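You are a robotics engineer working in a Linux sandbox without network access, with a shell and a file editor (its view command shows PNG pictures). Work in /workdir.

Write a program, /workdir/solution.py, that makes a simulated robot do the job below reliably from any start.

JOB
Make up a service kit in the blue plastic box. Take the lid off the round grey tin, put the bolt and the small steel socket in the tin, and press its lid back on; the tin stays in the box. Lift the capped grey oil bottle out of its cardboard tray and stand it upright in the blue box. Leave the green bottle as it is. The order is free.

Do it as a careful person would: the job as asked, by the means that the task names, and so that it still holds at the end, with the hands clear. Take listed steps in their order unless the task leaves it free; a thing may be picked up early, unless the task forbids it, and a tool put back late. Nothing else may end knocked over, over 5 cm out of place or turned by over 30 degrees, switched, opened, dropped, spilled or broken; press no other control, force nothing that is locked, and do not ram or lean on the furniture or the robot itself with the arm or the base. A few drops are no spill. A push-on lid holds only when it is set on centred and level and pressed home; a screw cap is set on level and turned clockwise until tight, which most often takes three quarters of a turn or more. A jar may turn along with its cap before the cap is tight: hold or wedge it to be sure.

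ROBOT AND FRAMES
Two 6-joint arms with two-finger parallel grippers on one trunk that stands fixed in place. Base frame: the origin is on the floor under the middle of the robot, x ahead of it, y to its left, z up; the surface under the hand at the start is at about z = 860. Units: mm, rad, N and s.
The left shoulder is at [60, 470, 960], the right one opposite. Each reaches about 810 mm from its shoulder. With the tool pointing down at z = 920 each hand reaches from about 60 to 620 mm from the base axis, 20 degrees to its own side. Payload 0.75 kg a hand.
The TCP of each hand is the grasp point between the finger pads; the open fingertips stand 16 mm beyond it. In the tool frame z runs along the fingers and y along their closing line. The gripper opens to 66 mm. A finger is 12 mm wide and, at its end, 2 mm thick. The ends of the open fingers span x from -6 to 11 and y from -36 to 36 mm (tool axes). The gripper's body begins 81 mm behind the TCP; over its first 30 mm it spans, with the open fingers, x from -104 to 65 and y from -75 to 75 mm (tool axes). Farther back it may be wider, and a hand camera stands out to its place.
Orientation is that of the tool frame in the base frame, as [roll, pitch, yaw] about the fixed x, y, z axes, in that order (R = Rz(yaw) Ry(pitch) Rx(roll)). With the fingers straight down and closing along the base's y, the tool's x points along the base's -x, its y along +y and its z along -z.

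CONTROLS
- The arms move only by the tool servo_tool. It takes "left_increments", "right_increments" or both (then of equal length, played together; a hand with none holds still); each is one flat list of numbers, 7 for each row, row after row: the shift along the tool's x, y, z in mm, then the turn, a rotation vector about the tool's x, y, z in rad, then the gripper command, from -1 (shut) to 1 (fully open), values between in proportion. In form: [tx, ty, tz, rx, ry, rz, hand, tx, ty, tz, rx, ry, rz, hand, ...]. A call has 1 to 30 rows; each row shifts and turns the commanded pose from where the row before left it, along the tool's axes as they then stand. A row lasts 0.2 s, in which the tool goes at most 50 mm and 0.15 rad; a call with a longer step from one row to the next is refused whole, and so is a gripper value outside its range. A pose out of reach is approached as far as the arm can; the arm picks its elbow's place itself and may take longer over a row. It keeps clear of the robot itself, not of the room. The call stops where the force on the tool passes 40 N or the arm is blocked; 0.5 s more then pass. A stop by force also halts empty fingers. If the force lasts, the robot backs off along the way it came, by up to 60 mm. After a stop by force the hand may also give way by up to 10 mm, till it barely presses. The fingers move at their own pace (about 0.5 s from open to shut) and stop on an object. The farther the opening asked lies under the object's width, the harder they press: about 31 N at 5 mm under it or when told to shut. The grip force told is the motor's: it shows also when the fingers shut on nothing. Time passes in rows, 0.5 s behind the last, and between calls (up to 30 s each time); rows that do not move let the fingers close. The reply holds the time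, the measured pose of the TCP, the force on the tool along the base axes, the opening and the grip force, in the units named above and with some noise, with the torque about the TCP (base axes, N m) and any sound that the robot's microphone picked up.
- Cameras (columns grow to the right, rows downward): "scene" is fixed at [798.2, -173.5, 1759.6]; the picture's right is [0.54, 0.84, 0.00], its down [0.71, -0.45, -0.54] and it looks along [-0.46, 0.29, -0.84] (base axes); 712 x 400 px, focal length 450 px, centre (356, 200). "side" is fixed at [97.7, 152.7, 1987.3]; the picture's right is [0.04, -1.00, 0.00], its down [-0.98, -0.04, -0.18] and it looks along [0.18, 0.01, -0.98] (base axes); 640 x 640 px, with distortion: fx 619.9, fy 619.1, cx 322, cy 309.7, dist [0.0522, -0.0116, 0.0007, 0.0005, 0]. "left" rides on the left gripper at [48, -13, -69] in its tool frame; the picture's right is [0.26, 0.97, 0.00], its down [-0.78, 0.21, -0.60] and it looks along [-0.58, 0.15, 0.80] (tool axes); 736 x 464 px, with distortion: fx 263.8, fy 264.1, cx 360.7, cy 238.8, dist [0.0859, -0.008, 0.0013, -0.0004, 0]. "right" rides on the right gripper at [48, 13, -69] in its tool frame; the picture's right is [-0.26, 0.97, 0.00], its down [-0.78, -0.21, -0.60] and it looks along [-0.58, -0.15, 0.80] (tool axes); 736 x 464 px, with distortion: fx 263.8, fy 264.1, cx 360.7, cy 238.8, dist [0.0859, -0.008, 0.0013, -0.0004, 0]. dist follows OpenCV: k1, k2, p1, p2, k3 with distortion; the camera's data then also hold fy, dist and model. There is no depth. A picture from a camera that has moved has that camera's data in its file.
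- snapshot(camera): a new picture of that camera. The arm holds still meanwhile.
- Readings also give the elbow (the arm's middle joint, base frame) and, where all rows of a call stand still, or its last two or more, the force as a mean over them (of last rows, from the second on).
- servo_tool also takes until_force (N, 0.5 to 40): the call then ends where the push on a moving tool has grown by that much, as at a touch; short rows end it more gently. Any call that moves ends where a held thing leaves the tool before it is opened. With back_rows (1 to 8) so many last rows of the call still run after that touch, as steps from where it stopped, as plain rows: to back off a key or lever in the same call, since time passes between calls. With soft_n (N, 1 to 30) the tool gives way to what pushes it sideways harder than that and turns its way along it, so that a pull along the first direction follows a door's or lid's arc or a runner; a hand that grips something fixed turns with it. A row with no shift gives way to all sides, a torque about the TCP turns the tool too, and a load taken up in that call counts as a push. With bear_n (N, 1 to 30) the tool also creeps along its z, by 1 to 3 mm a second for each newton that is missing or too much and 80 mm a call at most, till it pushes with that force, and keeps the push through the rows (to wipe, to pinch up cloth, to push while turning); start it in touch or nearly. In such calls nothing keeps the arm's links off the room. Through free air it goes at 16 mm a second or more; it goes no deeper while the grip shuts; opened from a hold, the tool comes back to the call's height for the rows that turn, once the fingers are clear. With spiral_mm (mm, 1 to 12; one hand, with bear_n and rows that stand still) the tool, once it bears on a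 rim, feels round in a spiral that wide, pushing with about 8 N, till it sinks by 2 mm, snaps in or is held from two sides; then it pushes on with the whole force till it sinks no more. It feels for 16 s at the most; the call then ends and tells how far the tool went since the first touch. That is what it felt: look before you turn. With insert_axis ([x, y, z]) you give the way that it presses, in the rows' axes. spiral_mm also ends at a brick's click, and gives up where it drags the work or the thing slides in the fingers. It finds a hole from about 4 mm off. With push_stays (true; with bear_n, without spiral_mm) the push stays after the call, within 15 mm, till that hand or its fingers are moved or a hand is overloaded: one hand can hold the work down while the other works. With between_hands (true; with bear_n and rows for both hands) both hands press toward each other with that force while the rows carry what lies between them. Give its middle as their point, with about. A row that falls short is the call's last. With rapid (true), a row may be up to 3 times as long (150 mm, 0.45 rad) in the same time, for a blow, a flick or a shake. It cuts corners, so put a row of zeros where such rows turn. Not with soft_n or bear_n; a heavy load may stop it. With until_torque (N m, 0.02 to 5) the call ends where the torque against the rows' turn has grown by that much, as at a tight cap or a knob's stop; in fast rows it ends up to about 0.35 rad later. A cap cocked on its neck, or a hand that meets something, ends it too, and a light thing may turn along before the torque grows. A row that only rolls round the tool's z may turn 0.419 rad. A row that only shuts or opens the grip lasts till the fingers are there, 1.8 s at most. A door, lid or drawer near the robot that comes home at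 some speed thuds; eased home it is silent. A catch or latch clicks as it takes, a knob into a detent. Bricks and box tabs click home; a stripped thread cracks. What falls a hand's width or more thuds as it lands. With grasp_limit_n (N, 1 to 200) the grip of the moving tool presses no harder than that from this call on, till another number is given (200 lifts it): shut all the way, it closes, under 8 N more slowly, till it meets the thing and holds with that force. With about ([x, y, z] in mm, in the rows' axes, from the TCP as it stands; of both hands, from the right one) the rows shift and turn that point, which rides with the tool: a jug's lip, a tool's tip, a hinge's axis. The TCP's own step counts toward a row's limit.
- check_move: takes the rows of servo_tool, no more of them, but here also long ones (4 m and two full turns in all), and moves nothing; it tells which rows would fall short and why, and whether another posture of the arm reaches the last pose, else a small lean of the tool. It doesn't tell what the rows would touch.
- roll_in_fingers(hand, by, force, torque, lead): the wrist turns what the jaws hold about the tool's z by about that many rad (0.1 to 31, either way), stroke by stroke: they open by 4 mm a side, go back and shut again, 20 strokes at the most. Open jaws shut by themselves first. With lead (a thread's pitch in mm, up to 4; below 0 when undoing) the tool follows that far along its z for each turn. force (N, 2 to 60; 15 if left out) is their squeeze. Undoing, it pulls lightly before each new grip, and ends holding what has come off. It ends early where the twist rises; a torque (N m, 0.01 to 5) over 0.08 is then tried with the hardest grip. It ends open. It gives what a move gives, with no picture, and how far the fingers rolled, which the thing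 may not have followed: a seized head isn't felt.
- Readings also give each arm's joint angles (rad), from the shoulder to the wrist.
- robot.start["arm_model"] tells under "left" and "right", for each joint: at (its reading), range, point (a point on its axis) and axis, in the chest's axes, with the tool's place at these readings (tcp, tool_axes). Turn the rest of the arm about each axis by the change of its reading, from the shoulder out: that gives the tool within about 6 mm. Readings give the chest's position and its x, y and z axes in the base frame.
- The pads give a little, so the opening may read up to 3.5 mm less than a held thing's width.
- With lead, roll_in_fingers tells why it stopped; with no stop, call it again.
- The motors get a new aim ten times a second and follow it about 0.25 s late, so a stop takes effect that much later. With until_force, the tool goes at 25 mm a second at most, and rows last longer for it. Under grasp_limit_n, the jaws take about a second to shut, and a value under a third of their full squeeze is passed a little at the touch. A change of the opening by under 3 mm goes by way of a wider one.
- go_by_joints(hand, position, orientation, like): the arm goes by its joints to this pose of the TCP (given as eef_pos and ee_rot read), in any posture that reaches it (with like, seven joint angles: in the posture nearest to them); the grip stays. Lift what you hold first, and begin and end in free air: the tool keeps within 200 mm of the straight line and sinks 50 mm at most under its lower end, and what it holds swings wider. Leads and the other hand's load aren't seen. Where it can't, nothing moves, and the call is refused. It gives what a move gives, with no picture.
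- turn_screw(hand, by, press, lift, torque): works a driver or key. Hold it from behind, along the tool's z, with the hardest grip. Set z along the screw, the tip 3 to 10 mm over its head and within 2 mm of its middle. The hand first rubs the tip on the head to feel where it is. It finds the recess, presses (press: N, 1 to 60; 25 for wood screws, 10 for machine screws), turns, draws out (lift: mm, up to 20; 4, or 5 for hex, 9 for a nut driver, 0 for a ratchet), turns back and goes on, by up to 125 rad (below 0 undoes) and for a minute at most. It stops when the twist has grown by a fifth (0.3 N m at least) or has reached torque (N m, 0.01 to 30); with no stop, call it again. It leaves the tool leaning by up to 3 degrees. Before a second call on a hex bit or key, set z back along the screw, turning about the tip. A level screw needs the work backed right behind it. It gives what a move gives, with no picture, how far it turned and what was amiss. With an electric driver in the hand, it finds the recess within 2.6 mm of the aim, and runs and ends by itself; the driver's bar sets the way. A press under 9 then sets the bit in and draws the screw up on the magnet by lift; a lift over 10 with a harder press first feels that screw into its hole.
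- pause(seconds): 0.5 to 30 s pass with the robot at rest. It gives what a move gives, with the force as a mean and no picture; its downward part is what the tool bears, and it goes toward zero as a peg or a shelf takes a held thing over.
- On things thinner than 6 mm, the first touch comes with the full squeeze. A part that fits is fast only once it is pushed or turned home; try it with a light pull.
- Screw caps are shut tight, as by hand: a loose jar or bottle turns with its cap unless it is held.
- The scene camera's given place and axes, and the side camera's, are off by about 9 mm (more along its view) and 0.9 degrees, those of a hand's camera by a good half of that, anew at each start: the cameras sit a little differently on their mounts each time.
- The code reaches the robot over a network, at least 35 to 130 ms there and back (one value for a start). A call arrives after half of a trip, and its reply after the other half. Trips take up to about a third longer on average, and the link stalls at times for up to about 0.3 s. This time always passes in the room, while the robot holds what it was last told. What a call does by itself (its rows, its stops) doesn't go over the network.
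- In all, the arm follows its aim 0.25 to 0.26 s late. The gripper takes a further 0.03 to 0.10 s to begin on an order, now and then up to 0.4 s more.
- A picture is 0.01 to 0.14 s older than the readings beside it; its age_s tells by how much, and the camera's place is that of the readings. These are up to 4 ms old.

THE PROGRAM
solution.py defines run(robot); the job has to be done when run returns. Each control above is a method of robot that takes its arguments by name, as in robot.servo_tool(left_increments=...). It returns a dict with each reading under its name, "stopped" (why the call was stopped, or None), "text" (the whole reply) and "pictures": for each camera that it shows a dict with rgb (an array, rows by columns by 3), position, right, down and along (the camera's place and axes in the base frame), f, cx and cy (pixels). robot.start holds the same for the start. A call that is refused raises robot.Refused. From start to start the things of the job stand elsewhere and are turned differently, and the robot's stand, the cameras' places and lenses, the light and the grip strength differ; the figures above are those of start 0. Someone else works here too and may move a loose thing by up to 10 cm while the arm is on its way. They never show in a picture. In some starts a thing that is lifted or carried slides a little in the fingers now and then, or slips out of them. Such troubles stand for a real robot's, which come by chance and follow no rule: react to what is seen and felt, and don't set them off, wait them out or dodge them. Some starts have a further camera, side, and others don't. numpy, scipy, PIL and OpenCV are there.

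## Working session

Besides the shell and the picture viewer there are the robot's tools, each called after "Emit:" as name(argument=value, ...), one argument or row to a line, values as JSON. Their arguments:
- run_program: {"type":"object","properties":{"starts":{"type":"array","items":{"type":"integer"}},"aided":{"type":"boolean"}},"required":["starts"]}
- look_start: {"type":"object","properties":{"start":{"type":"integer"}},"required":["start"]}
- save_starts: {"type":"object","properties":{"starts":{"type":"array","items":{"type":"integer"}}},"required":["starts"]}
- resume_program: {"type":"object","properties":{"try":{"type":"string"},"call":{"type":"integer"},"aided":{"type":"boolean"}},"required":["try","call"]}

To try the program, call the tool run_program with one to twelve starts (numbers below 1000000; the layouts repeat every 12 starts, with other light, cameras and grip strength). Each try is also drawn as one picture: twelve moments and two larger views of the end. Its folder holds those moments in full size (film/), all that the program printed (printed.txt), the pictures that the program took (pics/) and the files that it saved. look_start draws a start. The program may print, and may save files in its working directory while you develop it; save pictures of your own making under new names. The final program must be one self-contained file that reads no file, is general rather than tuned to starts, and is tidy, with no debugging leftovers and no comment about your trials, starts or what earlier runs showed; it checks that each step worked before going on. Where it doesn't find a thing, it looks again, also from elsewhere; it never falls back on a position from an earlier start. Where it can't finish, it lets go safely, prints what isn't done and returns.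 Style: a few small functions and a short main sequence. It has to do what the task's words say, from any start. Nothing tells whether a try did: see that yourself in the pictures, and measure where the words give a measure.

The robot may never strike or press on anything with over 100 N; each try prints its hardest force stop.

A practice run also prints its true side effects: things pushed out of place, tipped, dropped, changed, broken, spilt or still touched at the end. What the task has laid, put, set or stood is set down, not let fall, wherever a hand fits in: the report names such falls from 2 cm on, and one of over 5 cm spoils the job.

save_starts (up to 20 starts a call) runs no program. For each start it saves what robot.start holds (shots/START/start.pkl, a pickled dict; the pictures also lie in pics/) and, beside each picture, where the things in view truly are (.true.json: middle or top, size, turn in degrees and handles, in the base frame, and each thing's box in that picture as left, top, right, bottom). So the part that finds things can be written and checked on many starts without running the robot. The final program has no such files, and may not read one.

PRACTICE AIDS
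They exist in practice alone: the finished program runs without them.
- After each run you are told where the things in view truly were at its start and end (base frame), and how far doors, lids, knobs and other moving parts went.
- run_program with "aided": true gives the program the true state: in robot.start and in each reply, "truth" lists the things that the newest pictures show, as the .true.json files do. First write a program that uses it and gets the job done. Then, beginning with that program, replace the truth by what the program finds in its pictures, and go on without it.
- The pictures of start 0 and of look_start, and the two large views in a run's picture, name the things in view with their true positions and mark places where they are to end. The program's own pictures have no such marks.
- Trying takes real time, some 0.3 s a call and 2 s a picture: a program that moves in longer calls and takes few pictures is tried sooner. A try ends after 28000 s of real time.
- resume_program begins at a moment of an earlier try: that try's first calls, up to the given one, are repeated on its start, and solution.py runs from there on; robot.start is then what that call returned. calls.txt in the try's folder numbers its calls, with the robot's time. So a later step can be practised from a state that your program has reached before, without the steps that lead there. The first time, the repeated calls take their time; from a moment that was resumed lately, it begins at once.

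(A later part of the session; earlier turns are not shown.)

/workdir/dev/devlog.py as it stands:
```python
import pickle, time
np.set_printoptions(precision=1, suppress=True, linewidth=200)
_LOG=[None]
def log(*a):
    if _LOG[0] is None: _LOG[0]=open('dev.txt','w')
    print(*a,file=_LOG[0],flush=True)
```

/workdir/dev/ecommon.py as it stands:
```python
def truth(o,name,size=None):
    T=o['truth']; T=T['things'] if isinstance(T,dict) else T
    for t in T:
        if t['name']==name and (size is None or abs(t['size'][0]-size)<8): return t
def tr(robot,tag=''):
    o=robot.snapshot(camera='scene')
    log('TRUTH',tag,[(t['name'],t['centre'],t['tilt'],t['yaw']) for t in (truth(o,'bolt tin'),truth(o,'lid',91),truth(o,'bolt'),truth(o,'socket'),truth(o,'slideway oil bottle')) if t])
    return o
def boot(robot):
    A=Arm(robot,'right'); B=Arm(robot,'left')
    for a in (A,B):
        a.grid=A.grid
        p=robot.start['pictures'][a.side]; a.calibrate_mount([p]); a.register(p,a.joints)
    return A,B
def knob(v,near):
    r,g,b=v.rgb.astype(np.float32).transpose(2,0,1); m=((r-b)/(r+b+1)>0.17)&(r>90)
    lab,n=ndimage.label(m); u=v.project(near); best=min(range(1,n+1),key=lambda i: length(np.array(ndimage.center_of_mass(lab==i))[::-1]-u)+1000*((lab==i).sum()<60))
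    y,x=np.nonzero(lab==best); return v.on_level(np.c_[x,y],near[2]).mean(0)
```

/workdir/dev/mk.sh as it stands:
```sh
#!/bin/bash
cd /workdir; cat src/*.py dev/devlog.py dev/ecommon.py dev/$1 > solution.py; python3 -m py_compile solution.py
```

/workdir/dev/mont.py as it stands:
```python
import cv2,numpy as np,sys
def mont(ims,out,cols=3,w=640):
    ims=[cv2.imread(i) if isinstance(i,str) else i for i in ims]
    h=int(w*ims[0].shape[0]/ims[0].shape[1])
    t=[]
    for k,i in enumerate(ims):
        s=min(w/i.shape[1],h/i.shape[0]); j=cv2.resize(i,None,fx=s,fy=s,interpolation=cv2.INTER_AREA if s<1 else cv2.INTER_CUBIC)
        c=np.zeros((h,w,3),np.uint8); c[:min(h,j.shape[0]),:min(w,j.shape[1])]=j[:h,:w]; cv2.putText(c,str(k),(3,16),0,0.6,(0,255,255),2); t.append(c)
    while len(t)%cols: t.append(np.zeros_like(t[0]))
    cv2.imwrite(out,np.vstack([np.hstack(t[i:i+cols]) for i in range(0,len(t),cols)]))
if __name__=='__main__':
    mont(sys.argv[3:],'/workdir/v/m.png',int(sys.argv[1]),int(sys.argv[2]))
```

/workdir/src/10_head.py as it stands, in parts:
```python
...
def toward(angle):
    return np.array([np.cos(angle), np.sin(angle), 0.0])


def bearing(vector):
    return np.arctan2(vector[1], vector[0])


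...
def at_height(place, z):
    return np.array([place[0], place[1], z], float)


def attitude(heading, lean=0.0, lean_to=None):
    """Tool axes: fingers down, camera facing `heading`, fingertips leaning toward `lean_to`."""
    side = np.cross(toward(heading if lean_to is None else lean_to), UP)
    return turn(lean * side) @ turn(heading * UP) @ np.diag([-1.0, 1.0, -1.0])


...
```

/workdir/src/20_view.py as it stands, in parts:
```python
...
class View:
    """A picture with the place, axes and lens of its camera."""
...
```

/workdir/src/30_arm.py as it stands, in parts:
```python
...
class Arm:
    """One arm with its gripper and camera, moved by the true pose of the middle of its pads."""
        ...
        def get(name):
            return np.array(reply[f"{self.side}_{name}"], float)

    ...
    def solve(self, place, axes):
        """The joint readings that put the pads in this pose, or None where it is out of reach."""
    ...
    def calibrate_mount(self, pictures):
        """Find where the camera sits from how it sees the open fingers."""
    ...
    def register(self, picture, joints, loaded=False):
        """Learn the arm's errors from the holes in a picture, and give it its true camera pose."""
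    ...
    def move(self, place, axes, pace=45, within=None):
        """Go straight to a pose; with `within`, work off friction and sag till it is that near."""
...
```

View /workdir/v/m.png

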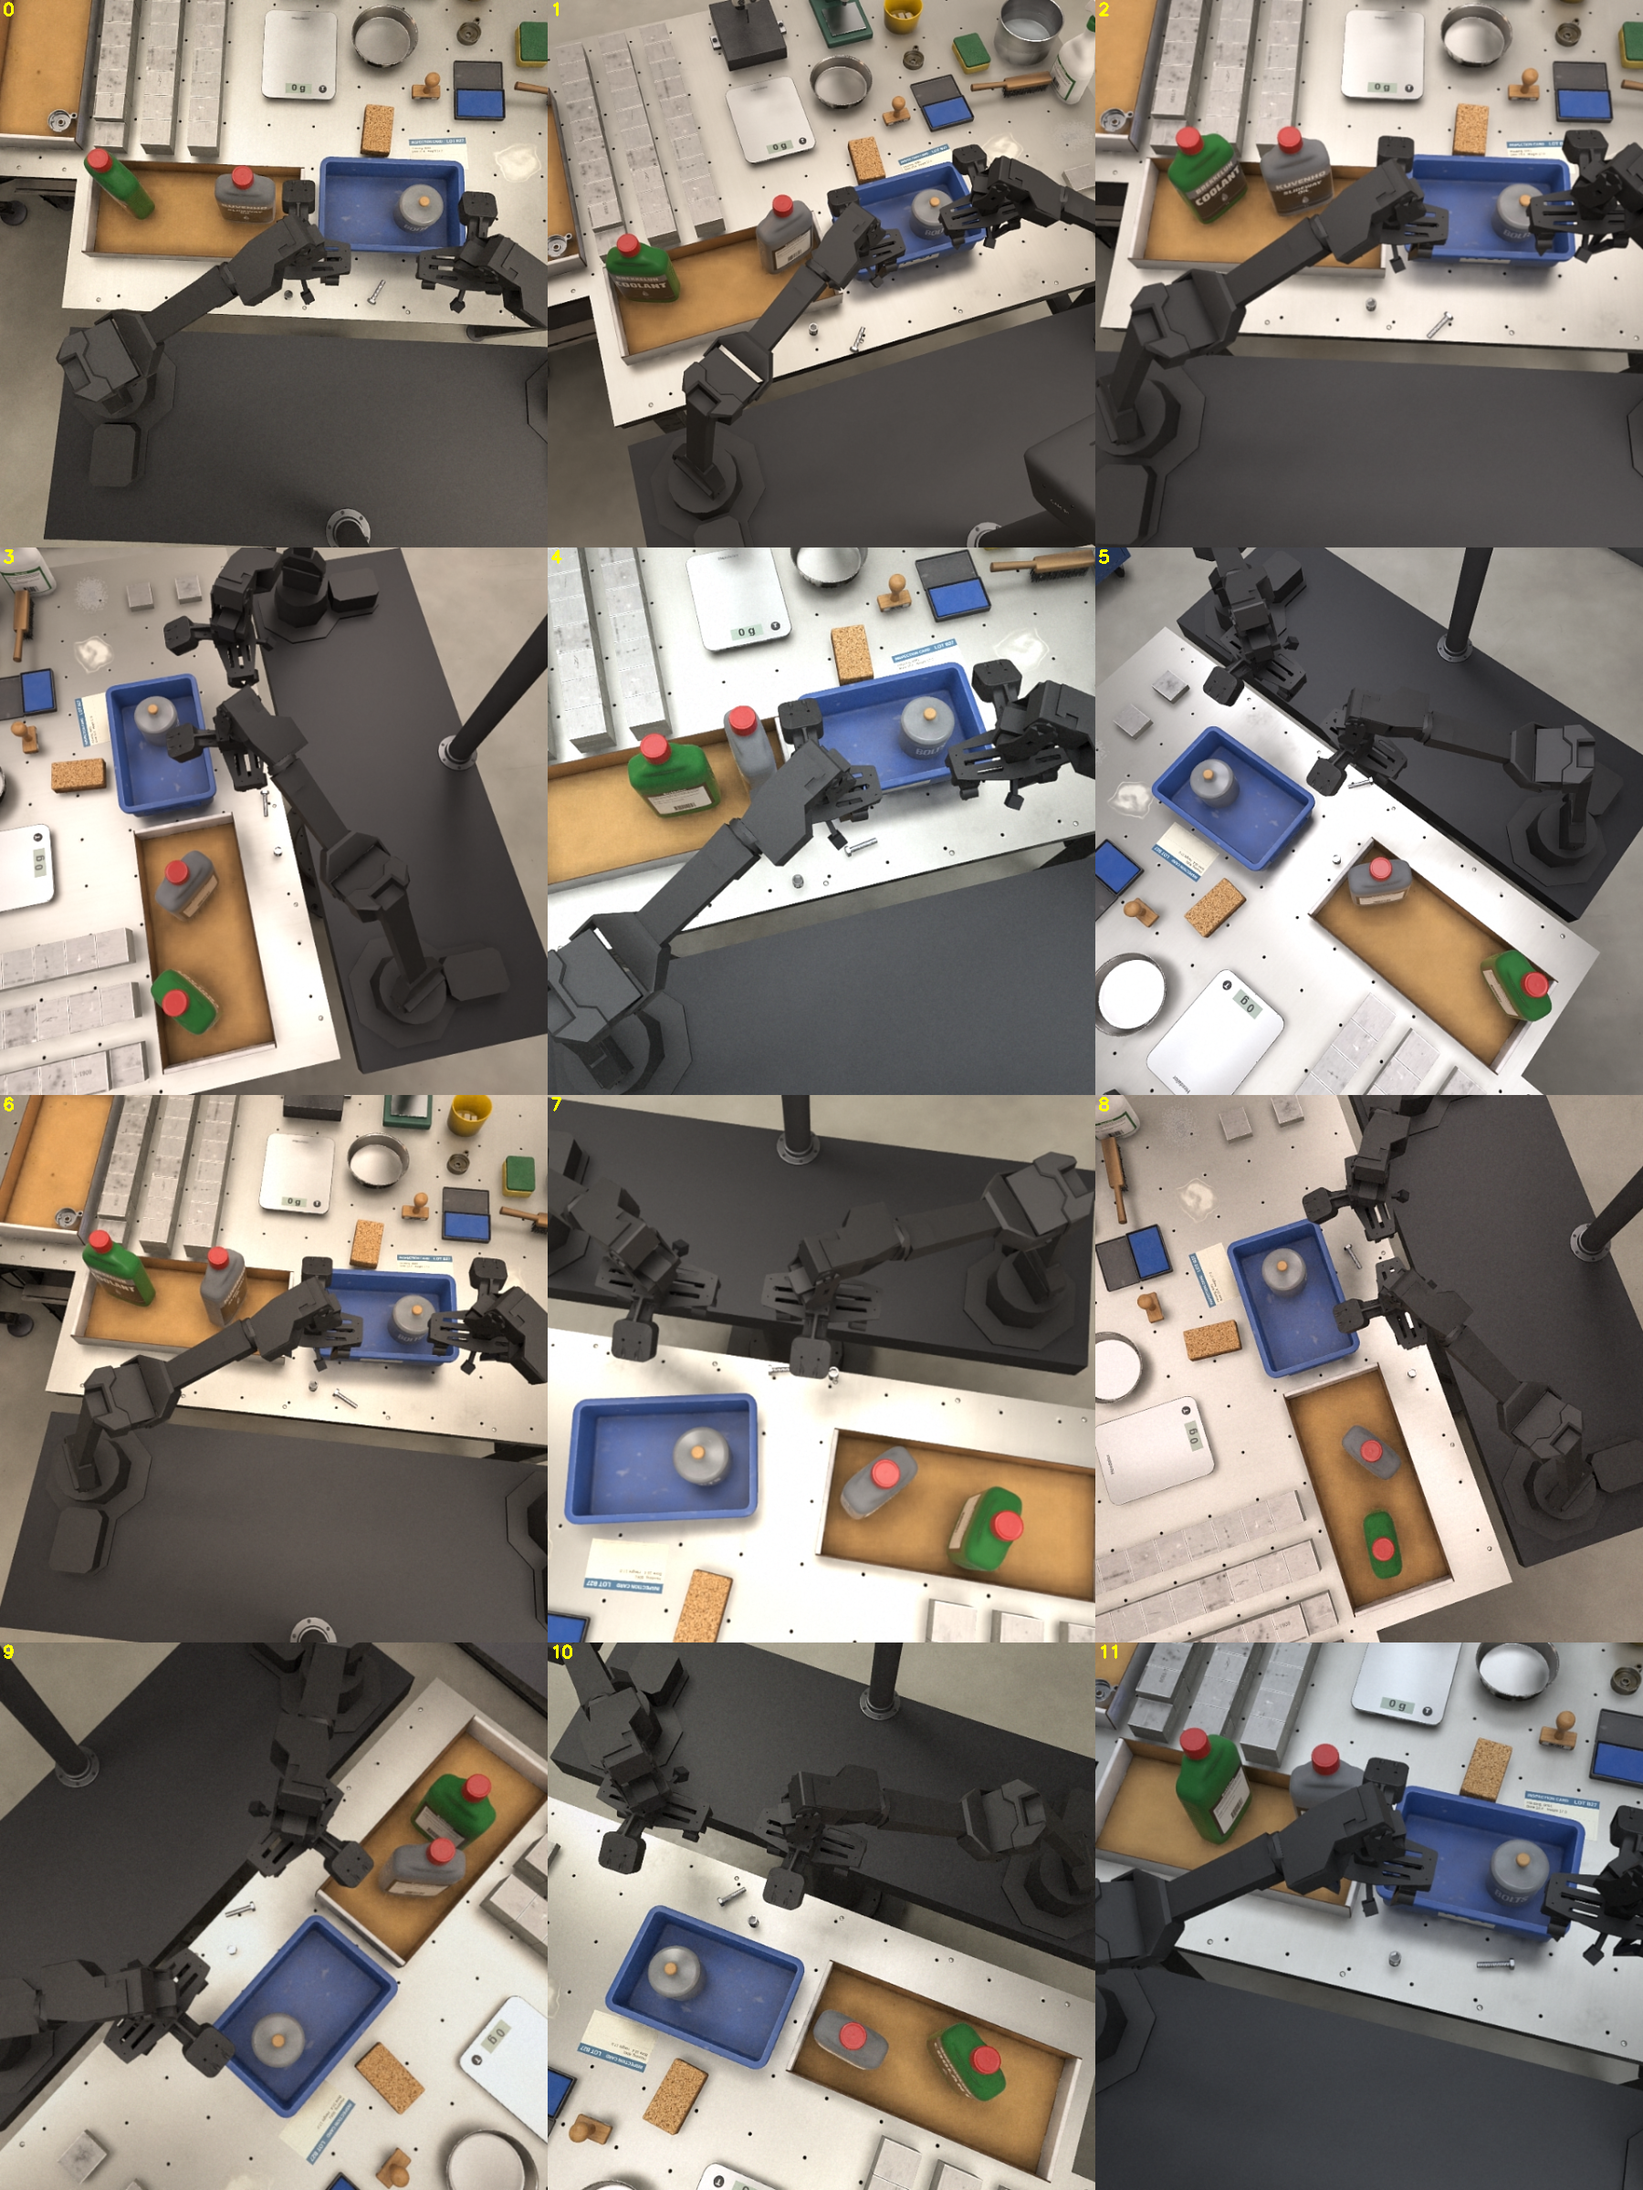

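```bash
cd /workdir; cat tab.py; python3 tab.py | head -60; python3 dev/mont.py 3 600 $(for i in 0 1 2 5 7 9; do ls shots/$i/pics/*left.png shots/$i/pics/*right.png; done); cat dev/e7.py dev/e5.py
```

```text
import json,glob,pickle,sys
for s in range(20):
    d=pickle.load(open(f'shots/{s}/start.pkl','rb'))
    T={}
    for f in glob.glob(f'shots/{s}/pics/*.true.json'):
        for t in json.load(open(f))['things']:
            k=t['name']+str(t.get('centre',''))
            T[k]=t
    print('==',s,list(d['pictures']),d['left_eef_pos'],d['right_eef_pos'],d['chest position'],d['pictures']['scene']['position'],d['pictures']['scene']['f'],d['pictures']['left']['f'],d['pictures']['left']['rgb'].shape, d['pictures']['scene']['rgb'].shape)
    if s<14:
      for k in sorted(T):
        t=T[k]
        if t['name']=='box' or (t['name']=='lid' and t['size'][0]==40): continue
        print('   ',t['name'],t.get('centre'),t['size'],t['yaw'],t.get('foot_top_z'))
== 0 ['scene', 'right', 'left', 'side'] [261.7, 125.0, 1145.8] [260.0, -129.2, 1121.1] [0.1, 0.0, 959.9] [ 798.2 -173.5 1759.6] 449.5 263.8 (464, 736, 3) (400, 712, 3)
    bolt tin [450.0, -130.0, 899.0] [86.0, 86.0, 70.0] -90.0 [864.0, 934.0]
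    bolt [275.0, -54.0, 869.0] [58.0, 20.0, 17.0] -31.0 [860.0, 877.0]
    coolant bottle [464.0, 490.0, 974.0] [117.0, 58.0, 223.0] -131.0 [863.0, 1086.0]
    inspection card [595.0, -190.0, 860.0] [127.0, 76.0, 1.0] -86.0 [860.0, 861.0]
    lid [450.0, -130.0, 942.0] [91.0, 91.0, 44.0] -90.0 [920.0, 964.0]
    parts box [450.0, -70.0, 897.0] [300.0, 200.0, 75.0] -90.0 [860.0, 935.0]
    slideway oil bottle [443.0, 230.0, 974.0] [117.0, 58.0, 223.0] -92.0 [863.0, 1086.0]
    socket [259.0, 136.0, 874.0] [19.0, 18.0, 28.0] -120.0 [860.0, 888.0]
    spare cardboard tray [430.0, 340.0, 886.0] [206.0, 459.0, 52.0] 0.0 [860.0, 912.0]
== 1 ['scene', 'right', 'left', 'side'] [268.5, 111.6, 1120.5] [270.4, -105.3, 1143.9] [-0.1, 0.1, 959.9] [ 527.9  732.  1769.6] 410.2 263.8 (464, 736, 3) (400, 712, 3)
    bolt tin [450.0, -130.0, 899.0] [86.0, 86.0, 70.0] -90.0 [864.0, 934.0]
    bolt [238.0, 106.0, 869.0] [58.0, 20.0, 17.0] -40.0 [860.0, 877.0]
    coolant bottle [473.0, 486.0, 974.0] [117.0, 58.0, 223.0] -110.0 [863.0, 1086.0]
    inspection card [595.0, -190.0, 860.0] [127.0, 76.0, 1.0] -86.0 [860.0, 861.0]
    lid [450.0, -130.0, 942.0] [91.0, 91.0, 44.0] -90.0 [920.0, 964.0]
    parts box [450.0, -70.0, 897.0] [300.0, 200.0, 75.0] -90.0 [860.0, 935.0]
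    slideway oil bottle [469.0, 192.0, 974.0] [117.0, 58.0, 223.0] 109.0 [863.0, 1086.0]
    socket [284.0, 189.0, 874.0] [19.0, 18.0, 28.0] 162.0 [860.0, 888.0]
    spare cardboard tray [430.0, 340.0, 886.0] [206.0, 459.0, 52.0] 0.0 [860.0, 912.0]
== 2 ['scene', 'right', 'left', 'side'] [283.1, 64.5, 1120.5] [301.0, -187.3, 1122.2] [-0.1, -0.1, 960.0] [ 946.1  418.3 1597.2] 549.5 263.8 (464, 736, 3) (400, 712, 3)
    aluminium block [597.0, 284.0, 889.0] [64.0, 56.0, 19.0] -90.0 [879.0, 898.0]
    aluminium block [597.0, 285.0, 908.0] [64.0, 56.0, 19.0] -90.0 [898.0, 917.0]
    bolt tin [450.0, -180.0, 899.0] [86.0, 86.0, 70.0] -90.0 [864.0, 934.0]
    bolt [240.0, -39.0, 869.0] [58.0, 20.0, 17.0] 136.0 [860.0, 877.0]
    coolant bottle [473.0, 383.0, 974.0] [117.0, 58.0, 223.0] -41.0 [863.0, 1086.0]
    inspection card [595.0, -240.0, 860.0] [127.0, 76.0, 1.0] -86.0 [860.0, 861.0]
    lid [450.0, -180.0, 942.0] [91.0, 91.0, 44.0] -90.0 [920.0, 964.0]
    parts box [450.0, -120.0, 897.0] [300.0, 200.0, 75.0] -90.0 [860.0, 935.0]
    sanding block [640.0, -100.0, 875.0] [110.0, 62.0, 30.0] -5.0 [860.0, 890.0]
    slideway oil bottle [482.0, 224.0, 974.0] [117.0, 58.0, 223.0] -68.0 [863.0, 1086.0]
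    socket [272.0, 84.0, 874.0] [19.0, 18.0, 28.0] -7.0 [860.0, 888.0]
    spare cardboard tray [430.0, 290.0, 886.0] [206.0, 459.0, 52.0] 0.0 [860.0, 912.0]
    tarnished aluminium block [330.0, -550.0, 870.0] [64.0, 56.0, 19.0] -90.0 [860.0, 879.0]
== 3 ['scene', 'right', 'left', 'side'] [284.0, 58.9, 1120.4] [258.7, -131.1, 1121.3] [-0.1, -0.0, 960.1] [ 739.8 -407.7 1675.7] 425.8 263.8 (464, 736, 3) (400, 712, 3)
    aluminium block [597.0, 284.0, 889.0] [64.0, 56.0, 19.0] -90.0 [879.0, 898.0]
    aluminium block [597.0, 285.0, 908.0] [64.0, 56.0, 19.0] -90.0 [898.0, 917.0]
    bolt tin [450.0, -180.0, 899.0] [86.0, 86.0, 70.0] -90.0 [864.0, 934.0]
    bolt [254.0, 43.0, 869.0] [58.0, 20.0, 17.0] 81.0 [860.0, 877.0]
    coolant bottle [465.0, 408.0, 974.0] [117.0, 58.0, 223.0] -51.0 [863.0, 1086.0]
    inspection card [595.0, -240.0, 860.0] [127.0, 76.0, 1.0] -86.0 [860.0, 861.0]
    lid [450.0, -180.0, 942.0] [91.0, 91.0, 44.0] -90.0 [920.0, 964.0]
    parts box [450.0, -120.0, 897.0] [300.0, 200.0, 75.0] -90.0 [860.0, 935.0]
    slideway oil bottle [434.0, 207.0, 974.0] [117.0, 58.0, 223.0] 41.0 [863.0, 1086.0]
    socket [249.0, 155.0, 874.0] [19.0, 18.0, 28.0] 84.0 [860.0, 888.0]
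    spare cardboard tray [430.0, 290.0, 886.0] [206.0, 459.0, 52.0] 0.0 [860.0, 912.0]
== 4 ['scene', 'right', 'left', 'side'] [267.3, 113.6, 1120.6] [258.6, -132.2, 1121.3] [0.1, -0.1, 960.0] [ 112.1 1007.4 1846.6] 549.5 263.8 (464, 736, 3) (400, 712, 3)
    bolt tin [450.0, -130.0, 899.0] [86.0, 86.0, 70.0] -90.0 [864.0, 934.0]
    bolt [281.0, 27.0, 869.0] [58.0, 20.0, 17.0] -82.0 [860.0, 877.0]
    coolant bottle [436.0, 299.0, 974.0] [117.0, 58.0, 223.0] 89.0 [863.0, 1086.0]
    inspection card [595.0, -190.0, 860.0] [127.0, 76.0, 1.0] -86.0 [860.0, 861.0]
    lid [450.0, -130.0, 942.0] [91.0, 91.0, 44.0] -90.0 [920.0, 964.0]
    parts box [450.0, -70.0, 897.0] [300.0, 200.0, 75.0] -90.0 [860.0, 935.0]
    slideway oil bottle [450.0, 170.0, 974.0] [117.0, 58.0, 223.0] -173.0 [863.0, 1086.0]
    socket [246.0, 145.0, 874.0] [19.0, 18.0, 28.0] 17.0 [860.0, 888.0]
    spare cardboard tray [430.0, 340.0, 886.0] [206.0, 459.0, 52.0] 0.0 [860.0, 912.0]
== 5 ['scene', 'right', 'left', 'side'] [271.3, 103.4, 1121.0] [269.6, -108.2, 1146.9] [-0.1, 0.1, 960.1] [1121.2 -313.2 1984.1] 549.5 263.8 (464, 736, 3) (400, 712, 3)
    bolt tin [446.0, -178.0, 899.0] [86.0, 86.0, 70.0] -88.0 [864.0, 934.0]
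    bolt [237.0, 56.0, 869.0] [58.0, 20.0, 17.0] -38.0 [860.0, 877.0]
    coolant bottle [392.0, 549.0, 974.0] [117.0, 58.0, 223.0] -113.0 [863.0, 1086.0]
def run(robot):
    A,B=boot(robot); rng=np.random.default_rng(0)
    B.move(np.array([220,300,1180.]),attitude(-0.3))
    for p,h in (((450,-130,1030),0.7),((270,-120,1000),0.2),((400,-200,1030),1.7)):
        p=np.array(p,float)
        for d in ((0,0,0),(0,0,-30),(2,1,0),(0,0,25),(-2,2,-10),(0,0,-20)):
            p=p+d; log('move',p); A.move(p,attitude(h),pace=20 if d[2] else 45,within=0.7)
def run(robot):
    A=Arm(robot,'right'); R=attitude(0.7)
    def st(tag):
        p,Rr,piv,h=A.chain(A.joints); J=np.c_[np.cross(h,p-piv),h].T
        e=np.r_[A.read[0]-A.aim[0],rotvec(A.read[1]@A.aim[1].T)]
        w=np.r_[A.force*1e-3,np.array(A.reply['right_ft_torque'])]
        log(f'{tag:8s} t{A.reply["time_s"]:6.1f} z{A.aim[0][2]:7.1f} err',e[:3],'dq',(1000*np.linalg.solve(J,e)).round(0),'tau',(-J.T@w))
    def go(d,pace,tag,z=0):
        A.send(A.line(A.aim[0]+d,A.aim[1],pace)); st(tag)
        for i in range(z): A.send([A.aim]); st('  zero')
    A.send(A.line(np.array([450,-130,1040.]),R,45)); st('go')
    for i in range(2): A.send([A.aim]); st('  zero')
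    for pace in (10,10,40,3):
        go(-40*UP,pace,f'down{pace}',2); go(40*UP,pace,f'up{pace}',2)
    for i in range(8): go(-4*UP,2,'d4')
    for i in range(8): go(4*UP,2,'u4')
    A.send([A.aim]*25); st('still25')
    rows=[(A.aim[0]+UP*14*(1-i/28)*np.sin(i*np.pi/3),A.aim[1]) for i in range(29)]
    A.send(rows); st('dither'); A.send([A.aim]); st('  zero')
    go(-40*UP,10,'down',1)
    rows=[(A.aim[0]+UP*14*(1-i/28)*np.sin(i*np.pi/3),A.aim[1]) for i in range(29)]
    A.send(rows); st('dither'); A.send([A.aim]); st('  zero')
```

View /workdir/v/m.png

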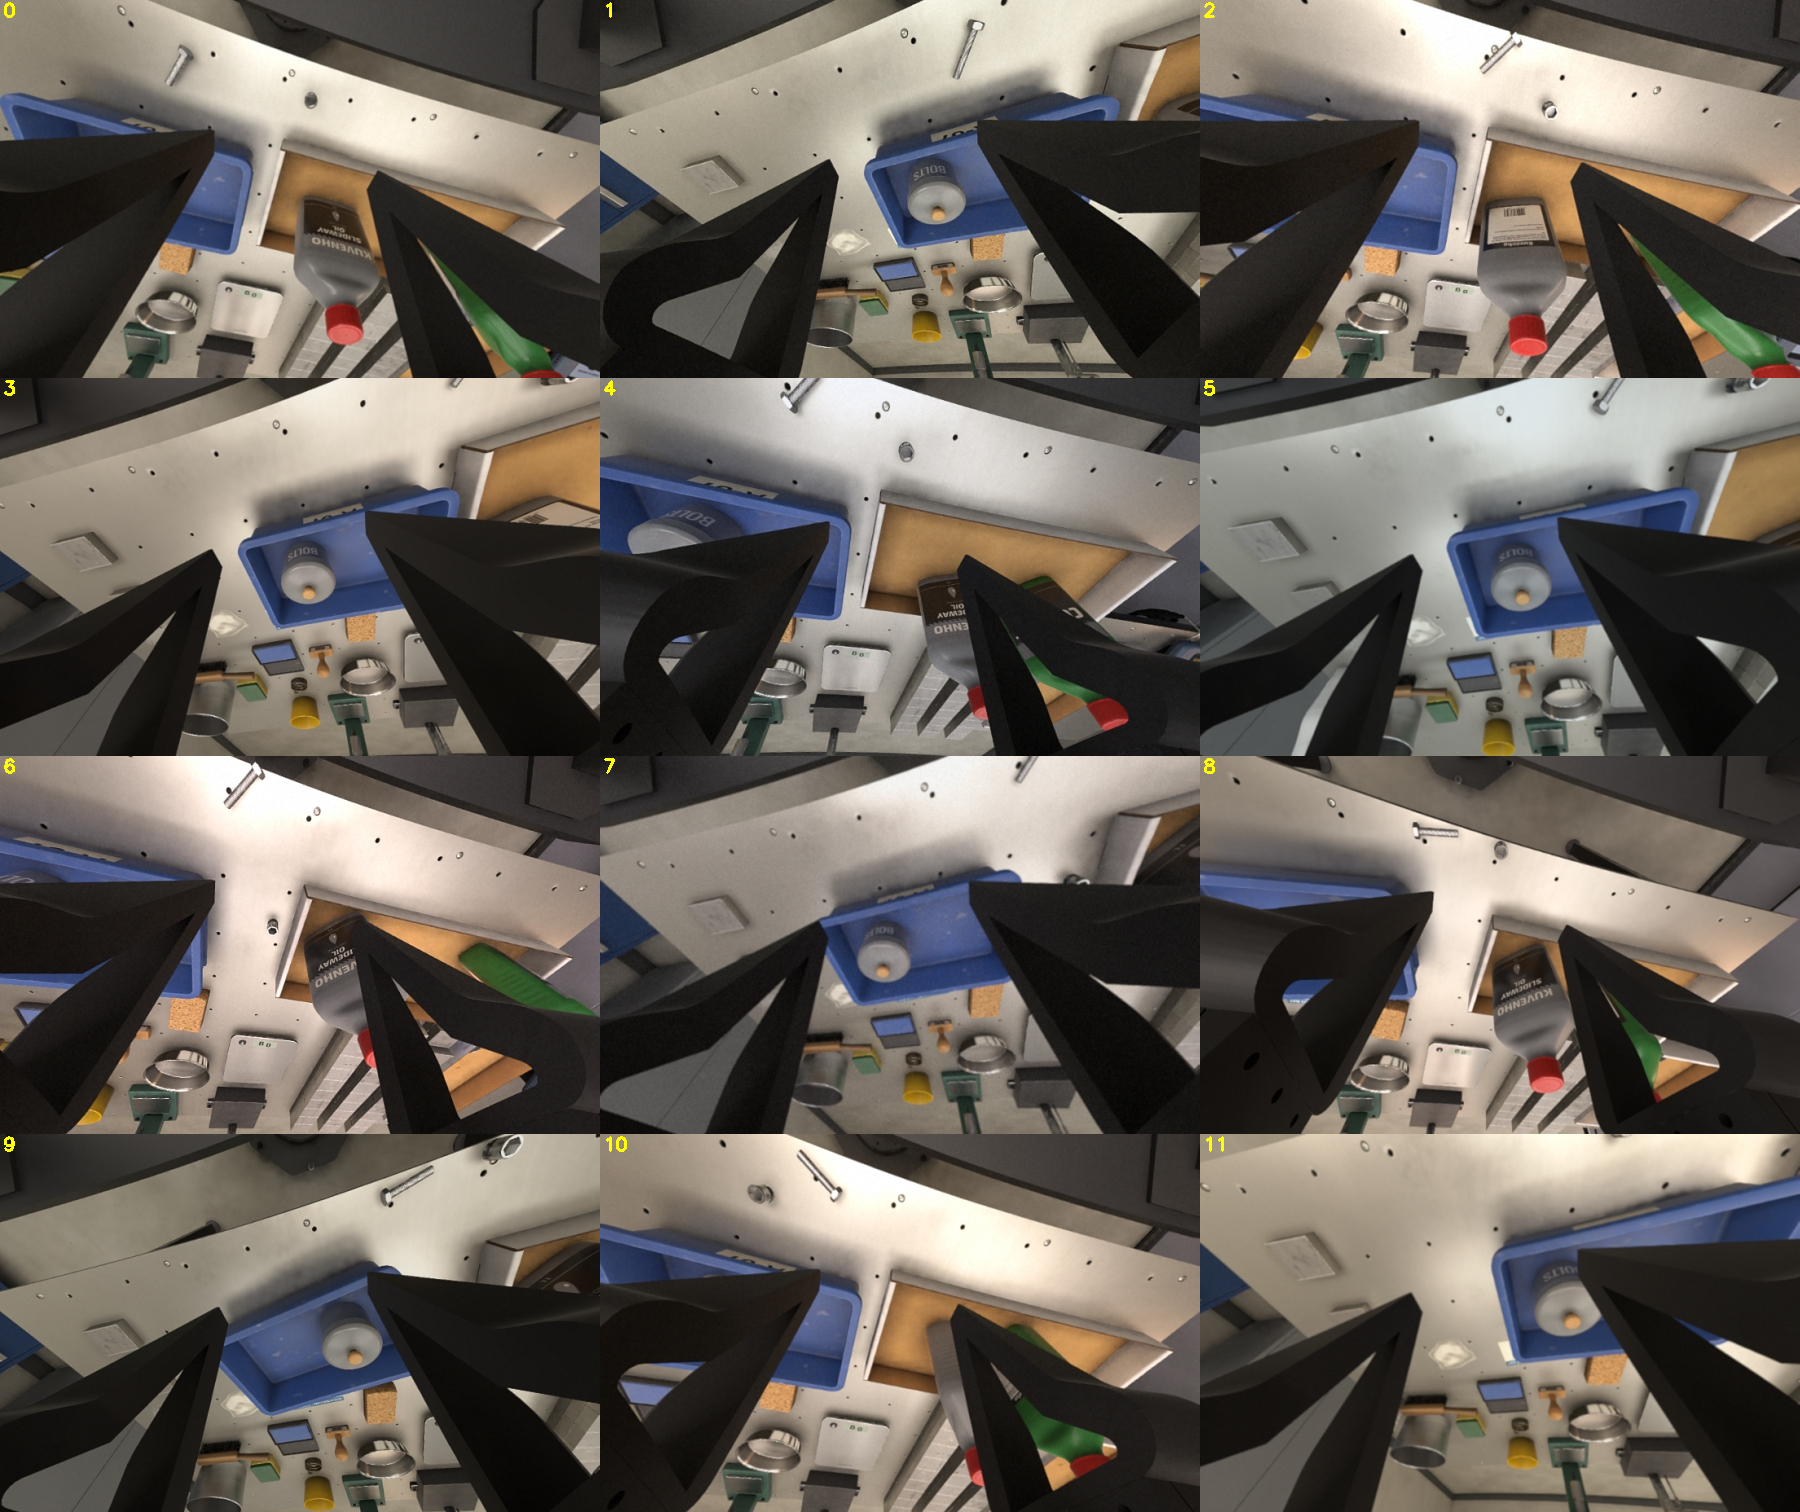

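```bash
cd /workdir; python3 - <<'E'
import json,glob
for s in range(12):
    T={}
    for f in glob.glob(f'shots/{s}/pics/*.true.json'):
        for t in json.load(open(f))['things']: T[t['name']+str(t.get('size',[0])[0]==40)]=t
    print(s,*[f"{k[:6]}{[int(v) for v in T[k+'False']['centre'][:2]]}{int(T[k+'False']['yaw'])}" for k in ('parts box','bolt tin','bolt','socket','slideway oil bottle','coolant bottle','spare cardboard tray','inspection card') if k+'False' in T])
E
cat >> dev/devlog.py <<'E'
KEPT=[]
def keep(view,tag,truth=None):
    KEPT.append(dict(tag=tag,png=cv2.imencode('.png',view.rgb)[1],place=view.place,axes=view.axes,focal=view.focal,centre=view.centre,lens=view.lens,truth=truth))
def dump(**k):
    pickle.dump(dict(views=KEPT,**k),open('views.pkl','wb'))
E
cat > dev/e8.py <<'E'
def run(robot):
    A=Arm(robot,'right'); B=Arm(robot,'left'); S=robot.start
    T=S['truth']; T=T['things'] if isinstance(T,dict) else T
    def look(a,tag):
        o=robot.snapshot(camera=a.side); v=a.register(o['pictures'][a.side],a.joints); keep(v,a.side[0]+tag,o['truth']); log(a.side,tag,getattr(v,'holes',None)); return o
    for a in (A,B):
        a.grid=A.grid; p=S['pictures'][a.side]; a.calibrate_mount([p]); keep(a.register(p,a.joints),a.side[0]+'start',S['truth'])
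    for c in ('scene','side'):
        if c in S['pictures']: keep(View(S['pictures'][c]),c+'0')
    def go(a,p,h,l,tag=None,pace=45):
        p=np.array(p,float)
        for l2 in l+np.arange(0,0.7,0.1):
            for h2 in (h,):
                R=attitude(h2,l2)
                if a.solve(p,R) is not None:
                    a.move(p,R,pace=pace)
                    return look(a,tag) if tag else None
        log('unreachable',a.side,tag,p)
    try:
        go(B,(240,200,1130),-0.9,0.15,'s1'); go(B,(220,380,1140),-0.1,0.5,'s2'); go(B,(200,380,1130),-0.9,0.5,'park')
        go(A,(260,-90,1120),0.9,0.1,'s1'); go(A,(270,-300,1120),0.1,0.3,'s2');go(A,(220,-380,1100),0.9,0.5,'park')
        for c in ('scene','side'):
            if c in S['pictures']:
                o=robot.snapshot(camera=c); keep(View(o['pictures'][c]),c,o['truth'])
                T=T+(o['truth']['things'] if isinstance(o['truth'],dict) else o['truth'])
        O=dict(truth=T[::-1])
        def at(n,s=None): return np.array(truth(O,n,s)['centre'])
        tin=at('bolt tin'); h=bearing(tin-A.shoulder)
        go(A,at_height(tin-40*toward(h),1070),h,0,'tin0'); go(A,at_height(tin,1000),h,0,'tin1'); go(A,(250,-250,1080),0.9,0.2)
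        for n in ('bolt','socket'):
            p=at(n); a=A if p[1]<20 else B; h=bearing(p-a.shoulder)
            if a is B: go(A,(220,-380,1100),0.9,0.5)
            go(a,at_height(p-20*toward(h),1120),h,0); go(a,at_height(p-20*toward(h),1010),h,0,n+'0')
            if p[0]<300: go(a,at_height(p,945),h,0,n+'1')
            go(a,at_height(p-20*toward(h),1120),h,0)
            go(a,(220,-380 if a is A else 380,1130),0.9 if a is A else -0.9,0.5)
        p=at('slideway oil bottle'); h=bearing(p-B.shoulder)
        go(B,at_height(p-90*toward(h),1160),h,0.3,'cap0'); go(B,at_height(p,1140),h,1.0,'cap1')
    except Trouble as e: print('trouble',e)
    dump(grid=A.grid,truth=T)
E
chmod +x dev/mk.sh; dev/mk.sh e8.py
```

```text
0 parts [450, -70]-90 bolt t[450, -130]-90 bolt[275, -54]-31 socket[259, 136]-120 slidew[443, 230]-92 coolan[464, 490]-131 spare [430, 340]0 inspec[595, -190]-86
1 parts [450, -70]-90 bolt t[450, -130]-90 bolt[238, 106]-40 socket[284, 189]162 slidew[469, 192]109 coolan[473, 486]-110 spare [430, 340]0 inspec[595, -190]-86
2 parts [450, -120]-90 bolt t[450, -180]-90 bolt[240, -39]136 socket[272, 84]-7 slidew[482, 224]-68 coolan[473, 383]-41 spare [430, 290]0 inspec[595, -240]-86
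3 parts [450, -120]-90 bolt t[450, -180]-90 bolt[254, 43]81 socket[249, 155]84 slidew[434, 207]41 coolan[465, 408]-51 spare [430, 290]0 inspec[595, -240]-86
4 parts [450, -70]-90 bolt t[450, -130]-90 bolt[281, 27]-82 socket[246, 145]17 slidew[450, 170]-173 coolan[436, 299]89 spare [430, 340]0 inspec[595, -190]-86
5 parts [444, -118]-88 bolt t[446, -178]-88 bolt[237, 56]-38 socket[406, 128]146 slidew[400, 240]-42 coolan[392, 549]-113 spare [430, 390]0 inspec[595, -140]-86
6 parts [442, -91]-87 bolt t[445, -151]-87 bolt[263, -27]-120 socket[284, 44]-17 slidew[456, 252]-20 coolan[466, 479]-106 spare [430, 340]0 inspec[595, -190]-86
7 parts [470, -103]101 bolt t[459, -44]101 bolt[279, 56]101 socket[275, 145]-90 slidew[463, 242]-44 coolan[505, 410]163 spare [480, 390]0
8 parts [450, -70]-90 bolt t[450, -130]-90 bolt[300, -129]101 socket[265, 152]-155 slidew[401, 284]122 coolan[436, 449]-96 spare [430, 340]0 inspec[595, -190]-86
9 parts [450, -70]-90 bolt t[450, -130]-90 bolt[241, -3]-121 socket[280, -68]166 slidew[444, 250]-143 coolan[421, 365]178 spare [430, 340]0 inspec[595, -190]-86
10 parts [500, -70]-90 bolt t[500, -130]-90 bolt[323, -111]142 socket[356, -52]153 slidew[500, 194]-97 coolan[461, 379]52 spare [480, 340]0 inspec[645, -190]-86
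11 parts [450, -70]-90 bolt t[450, -130]-90 bolt[307, -130]104 socket[275, 25]-179 slidew[477, 179]102 coolan[457, 364]169 spare [430, 340]0 inspec[595, -190]-86
```

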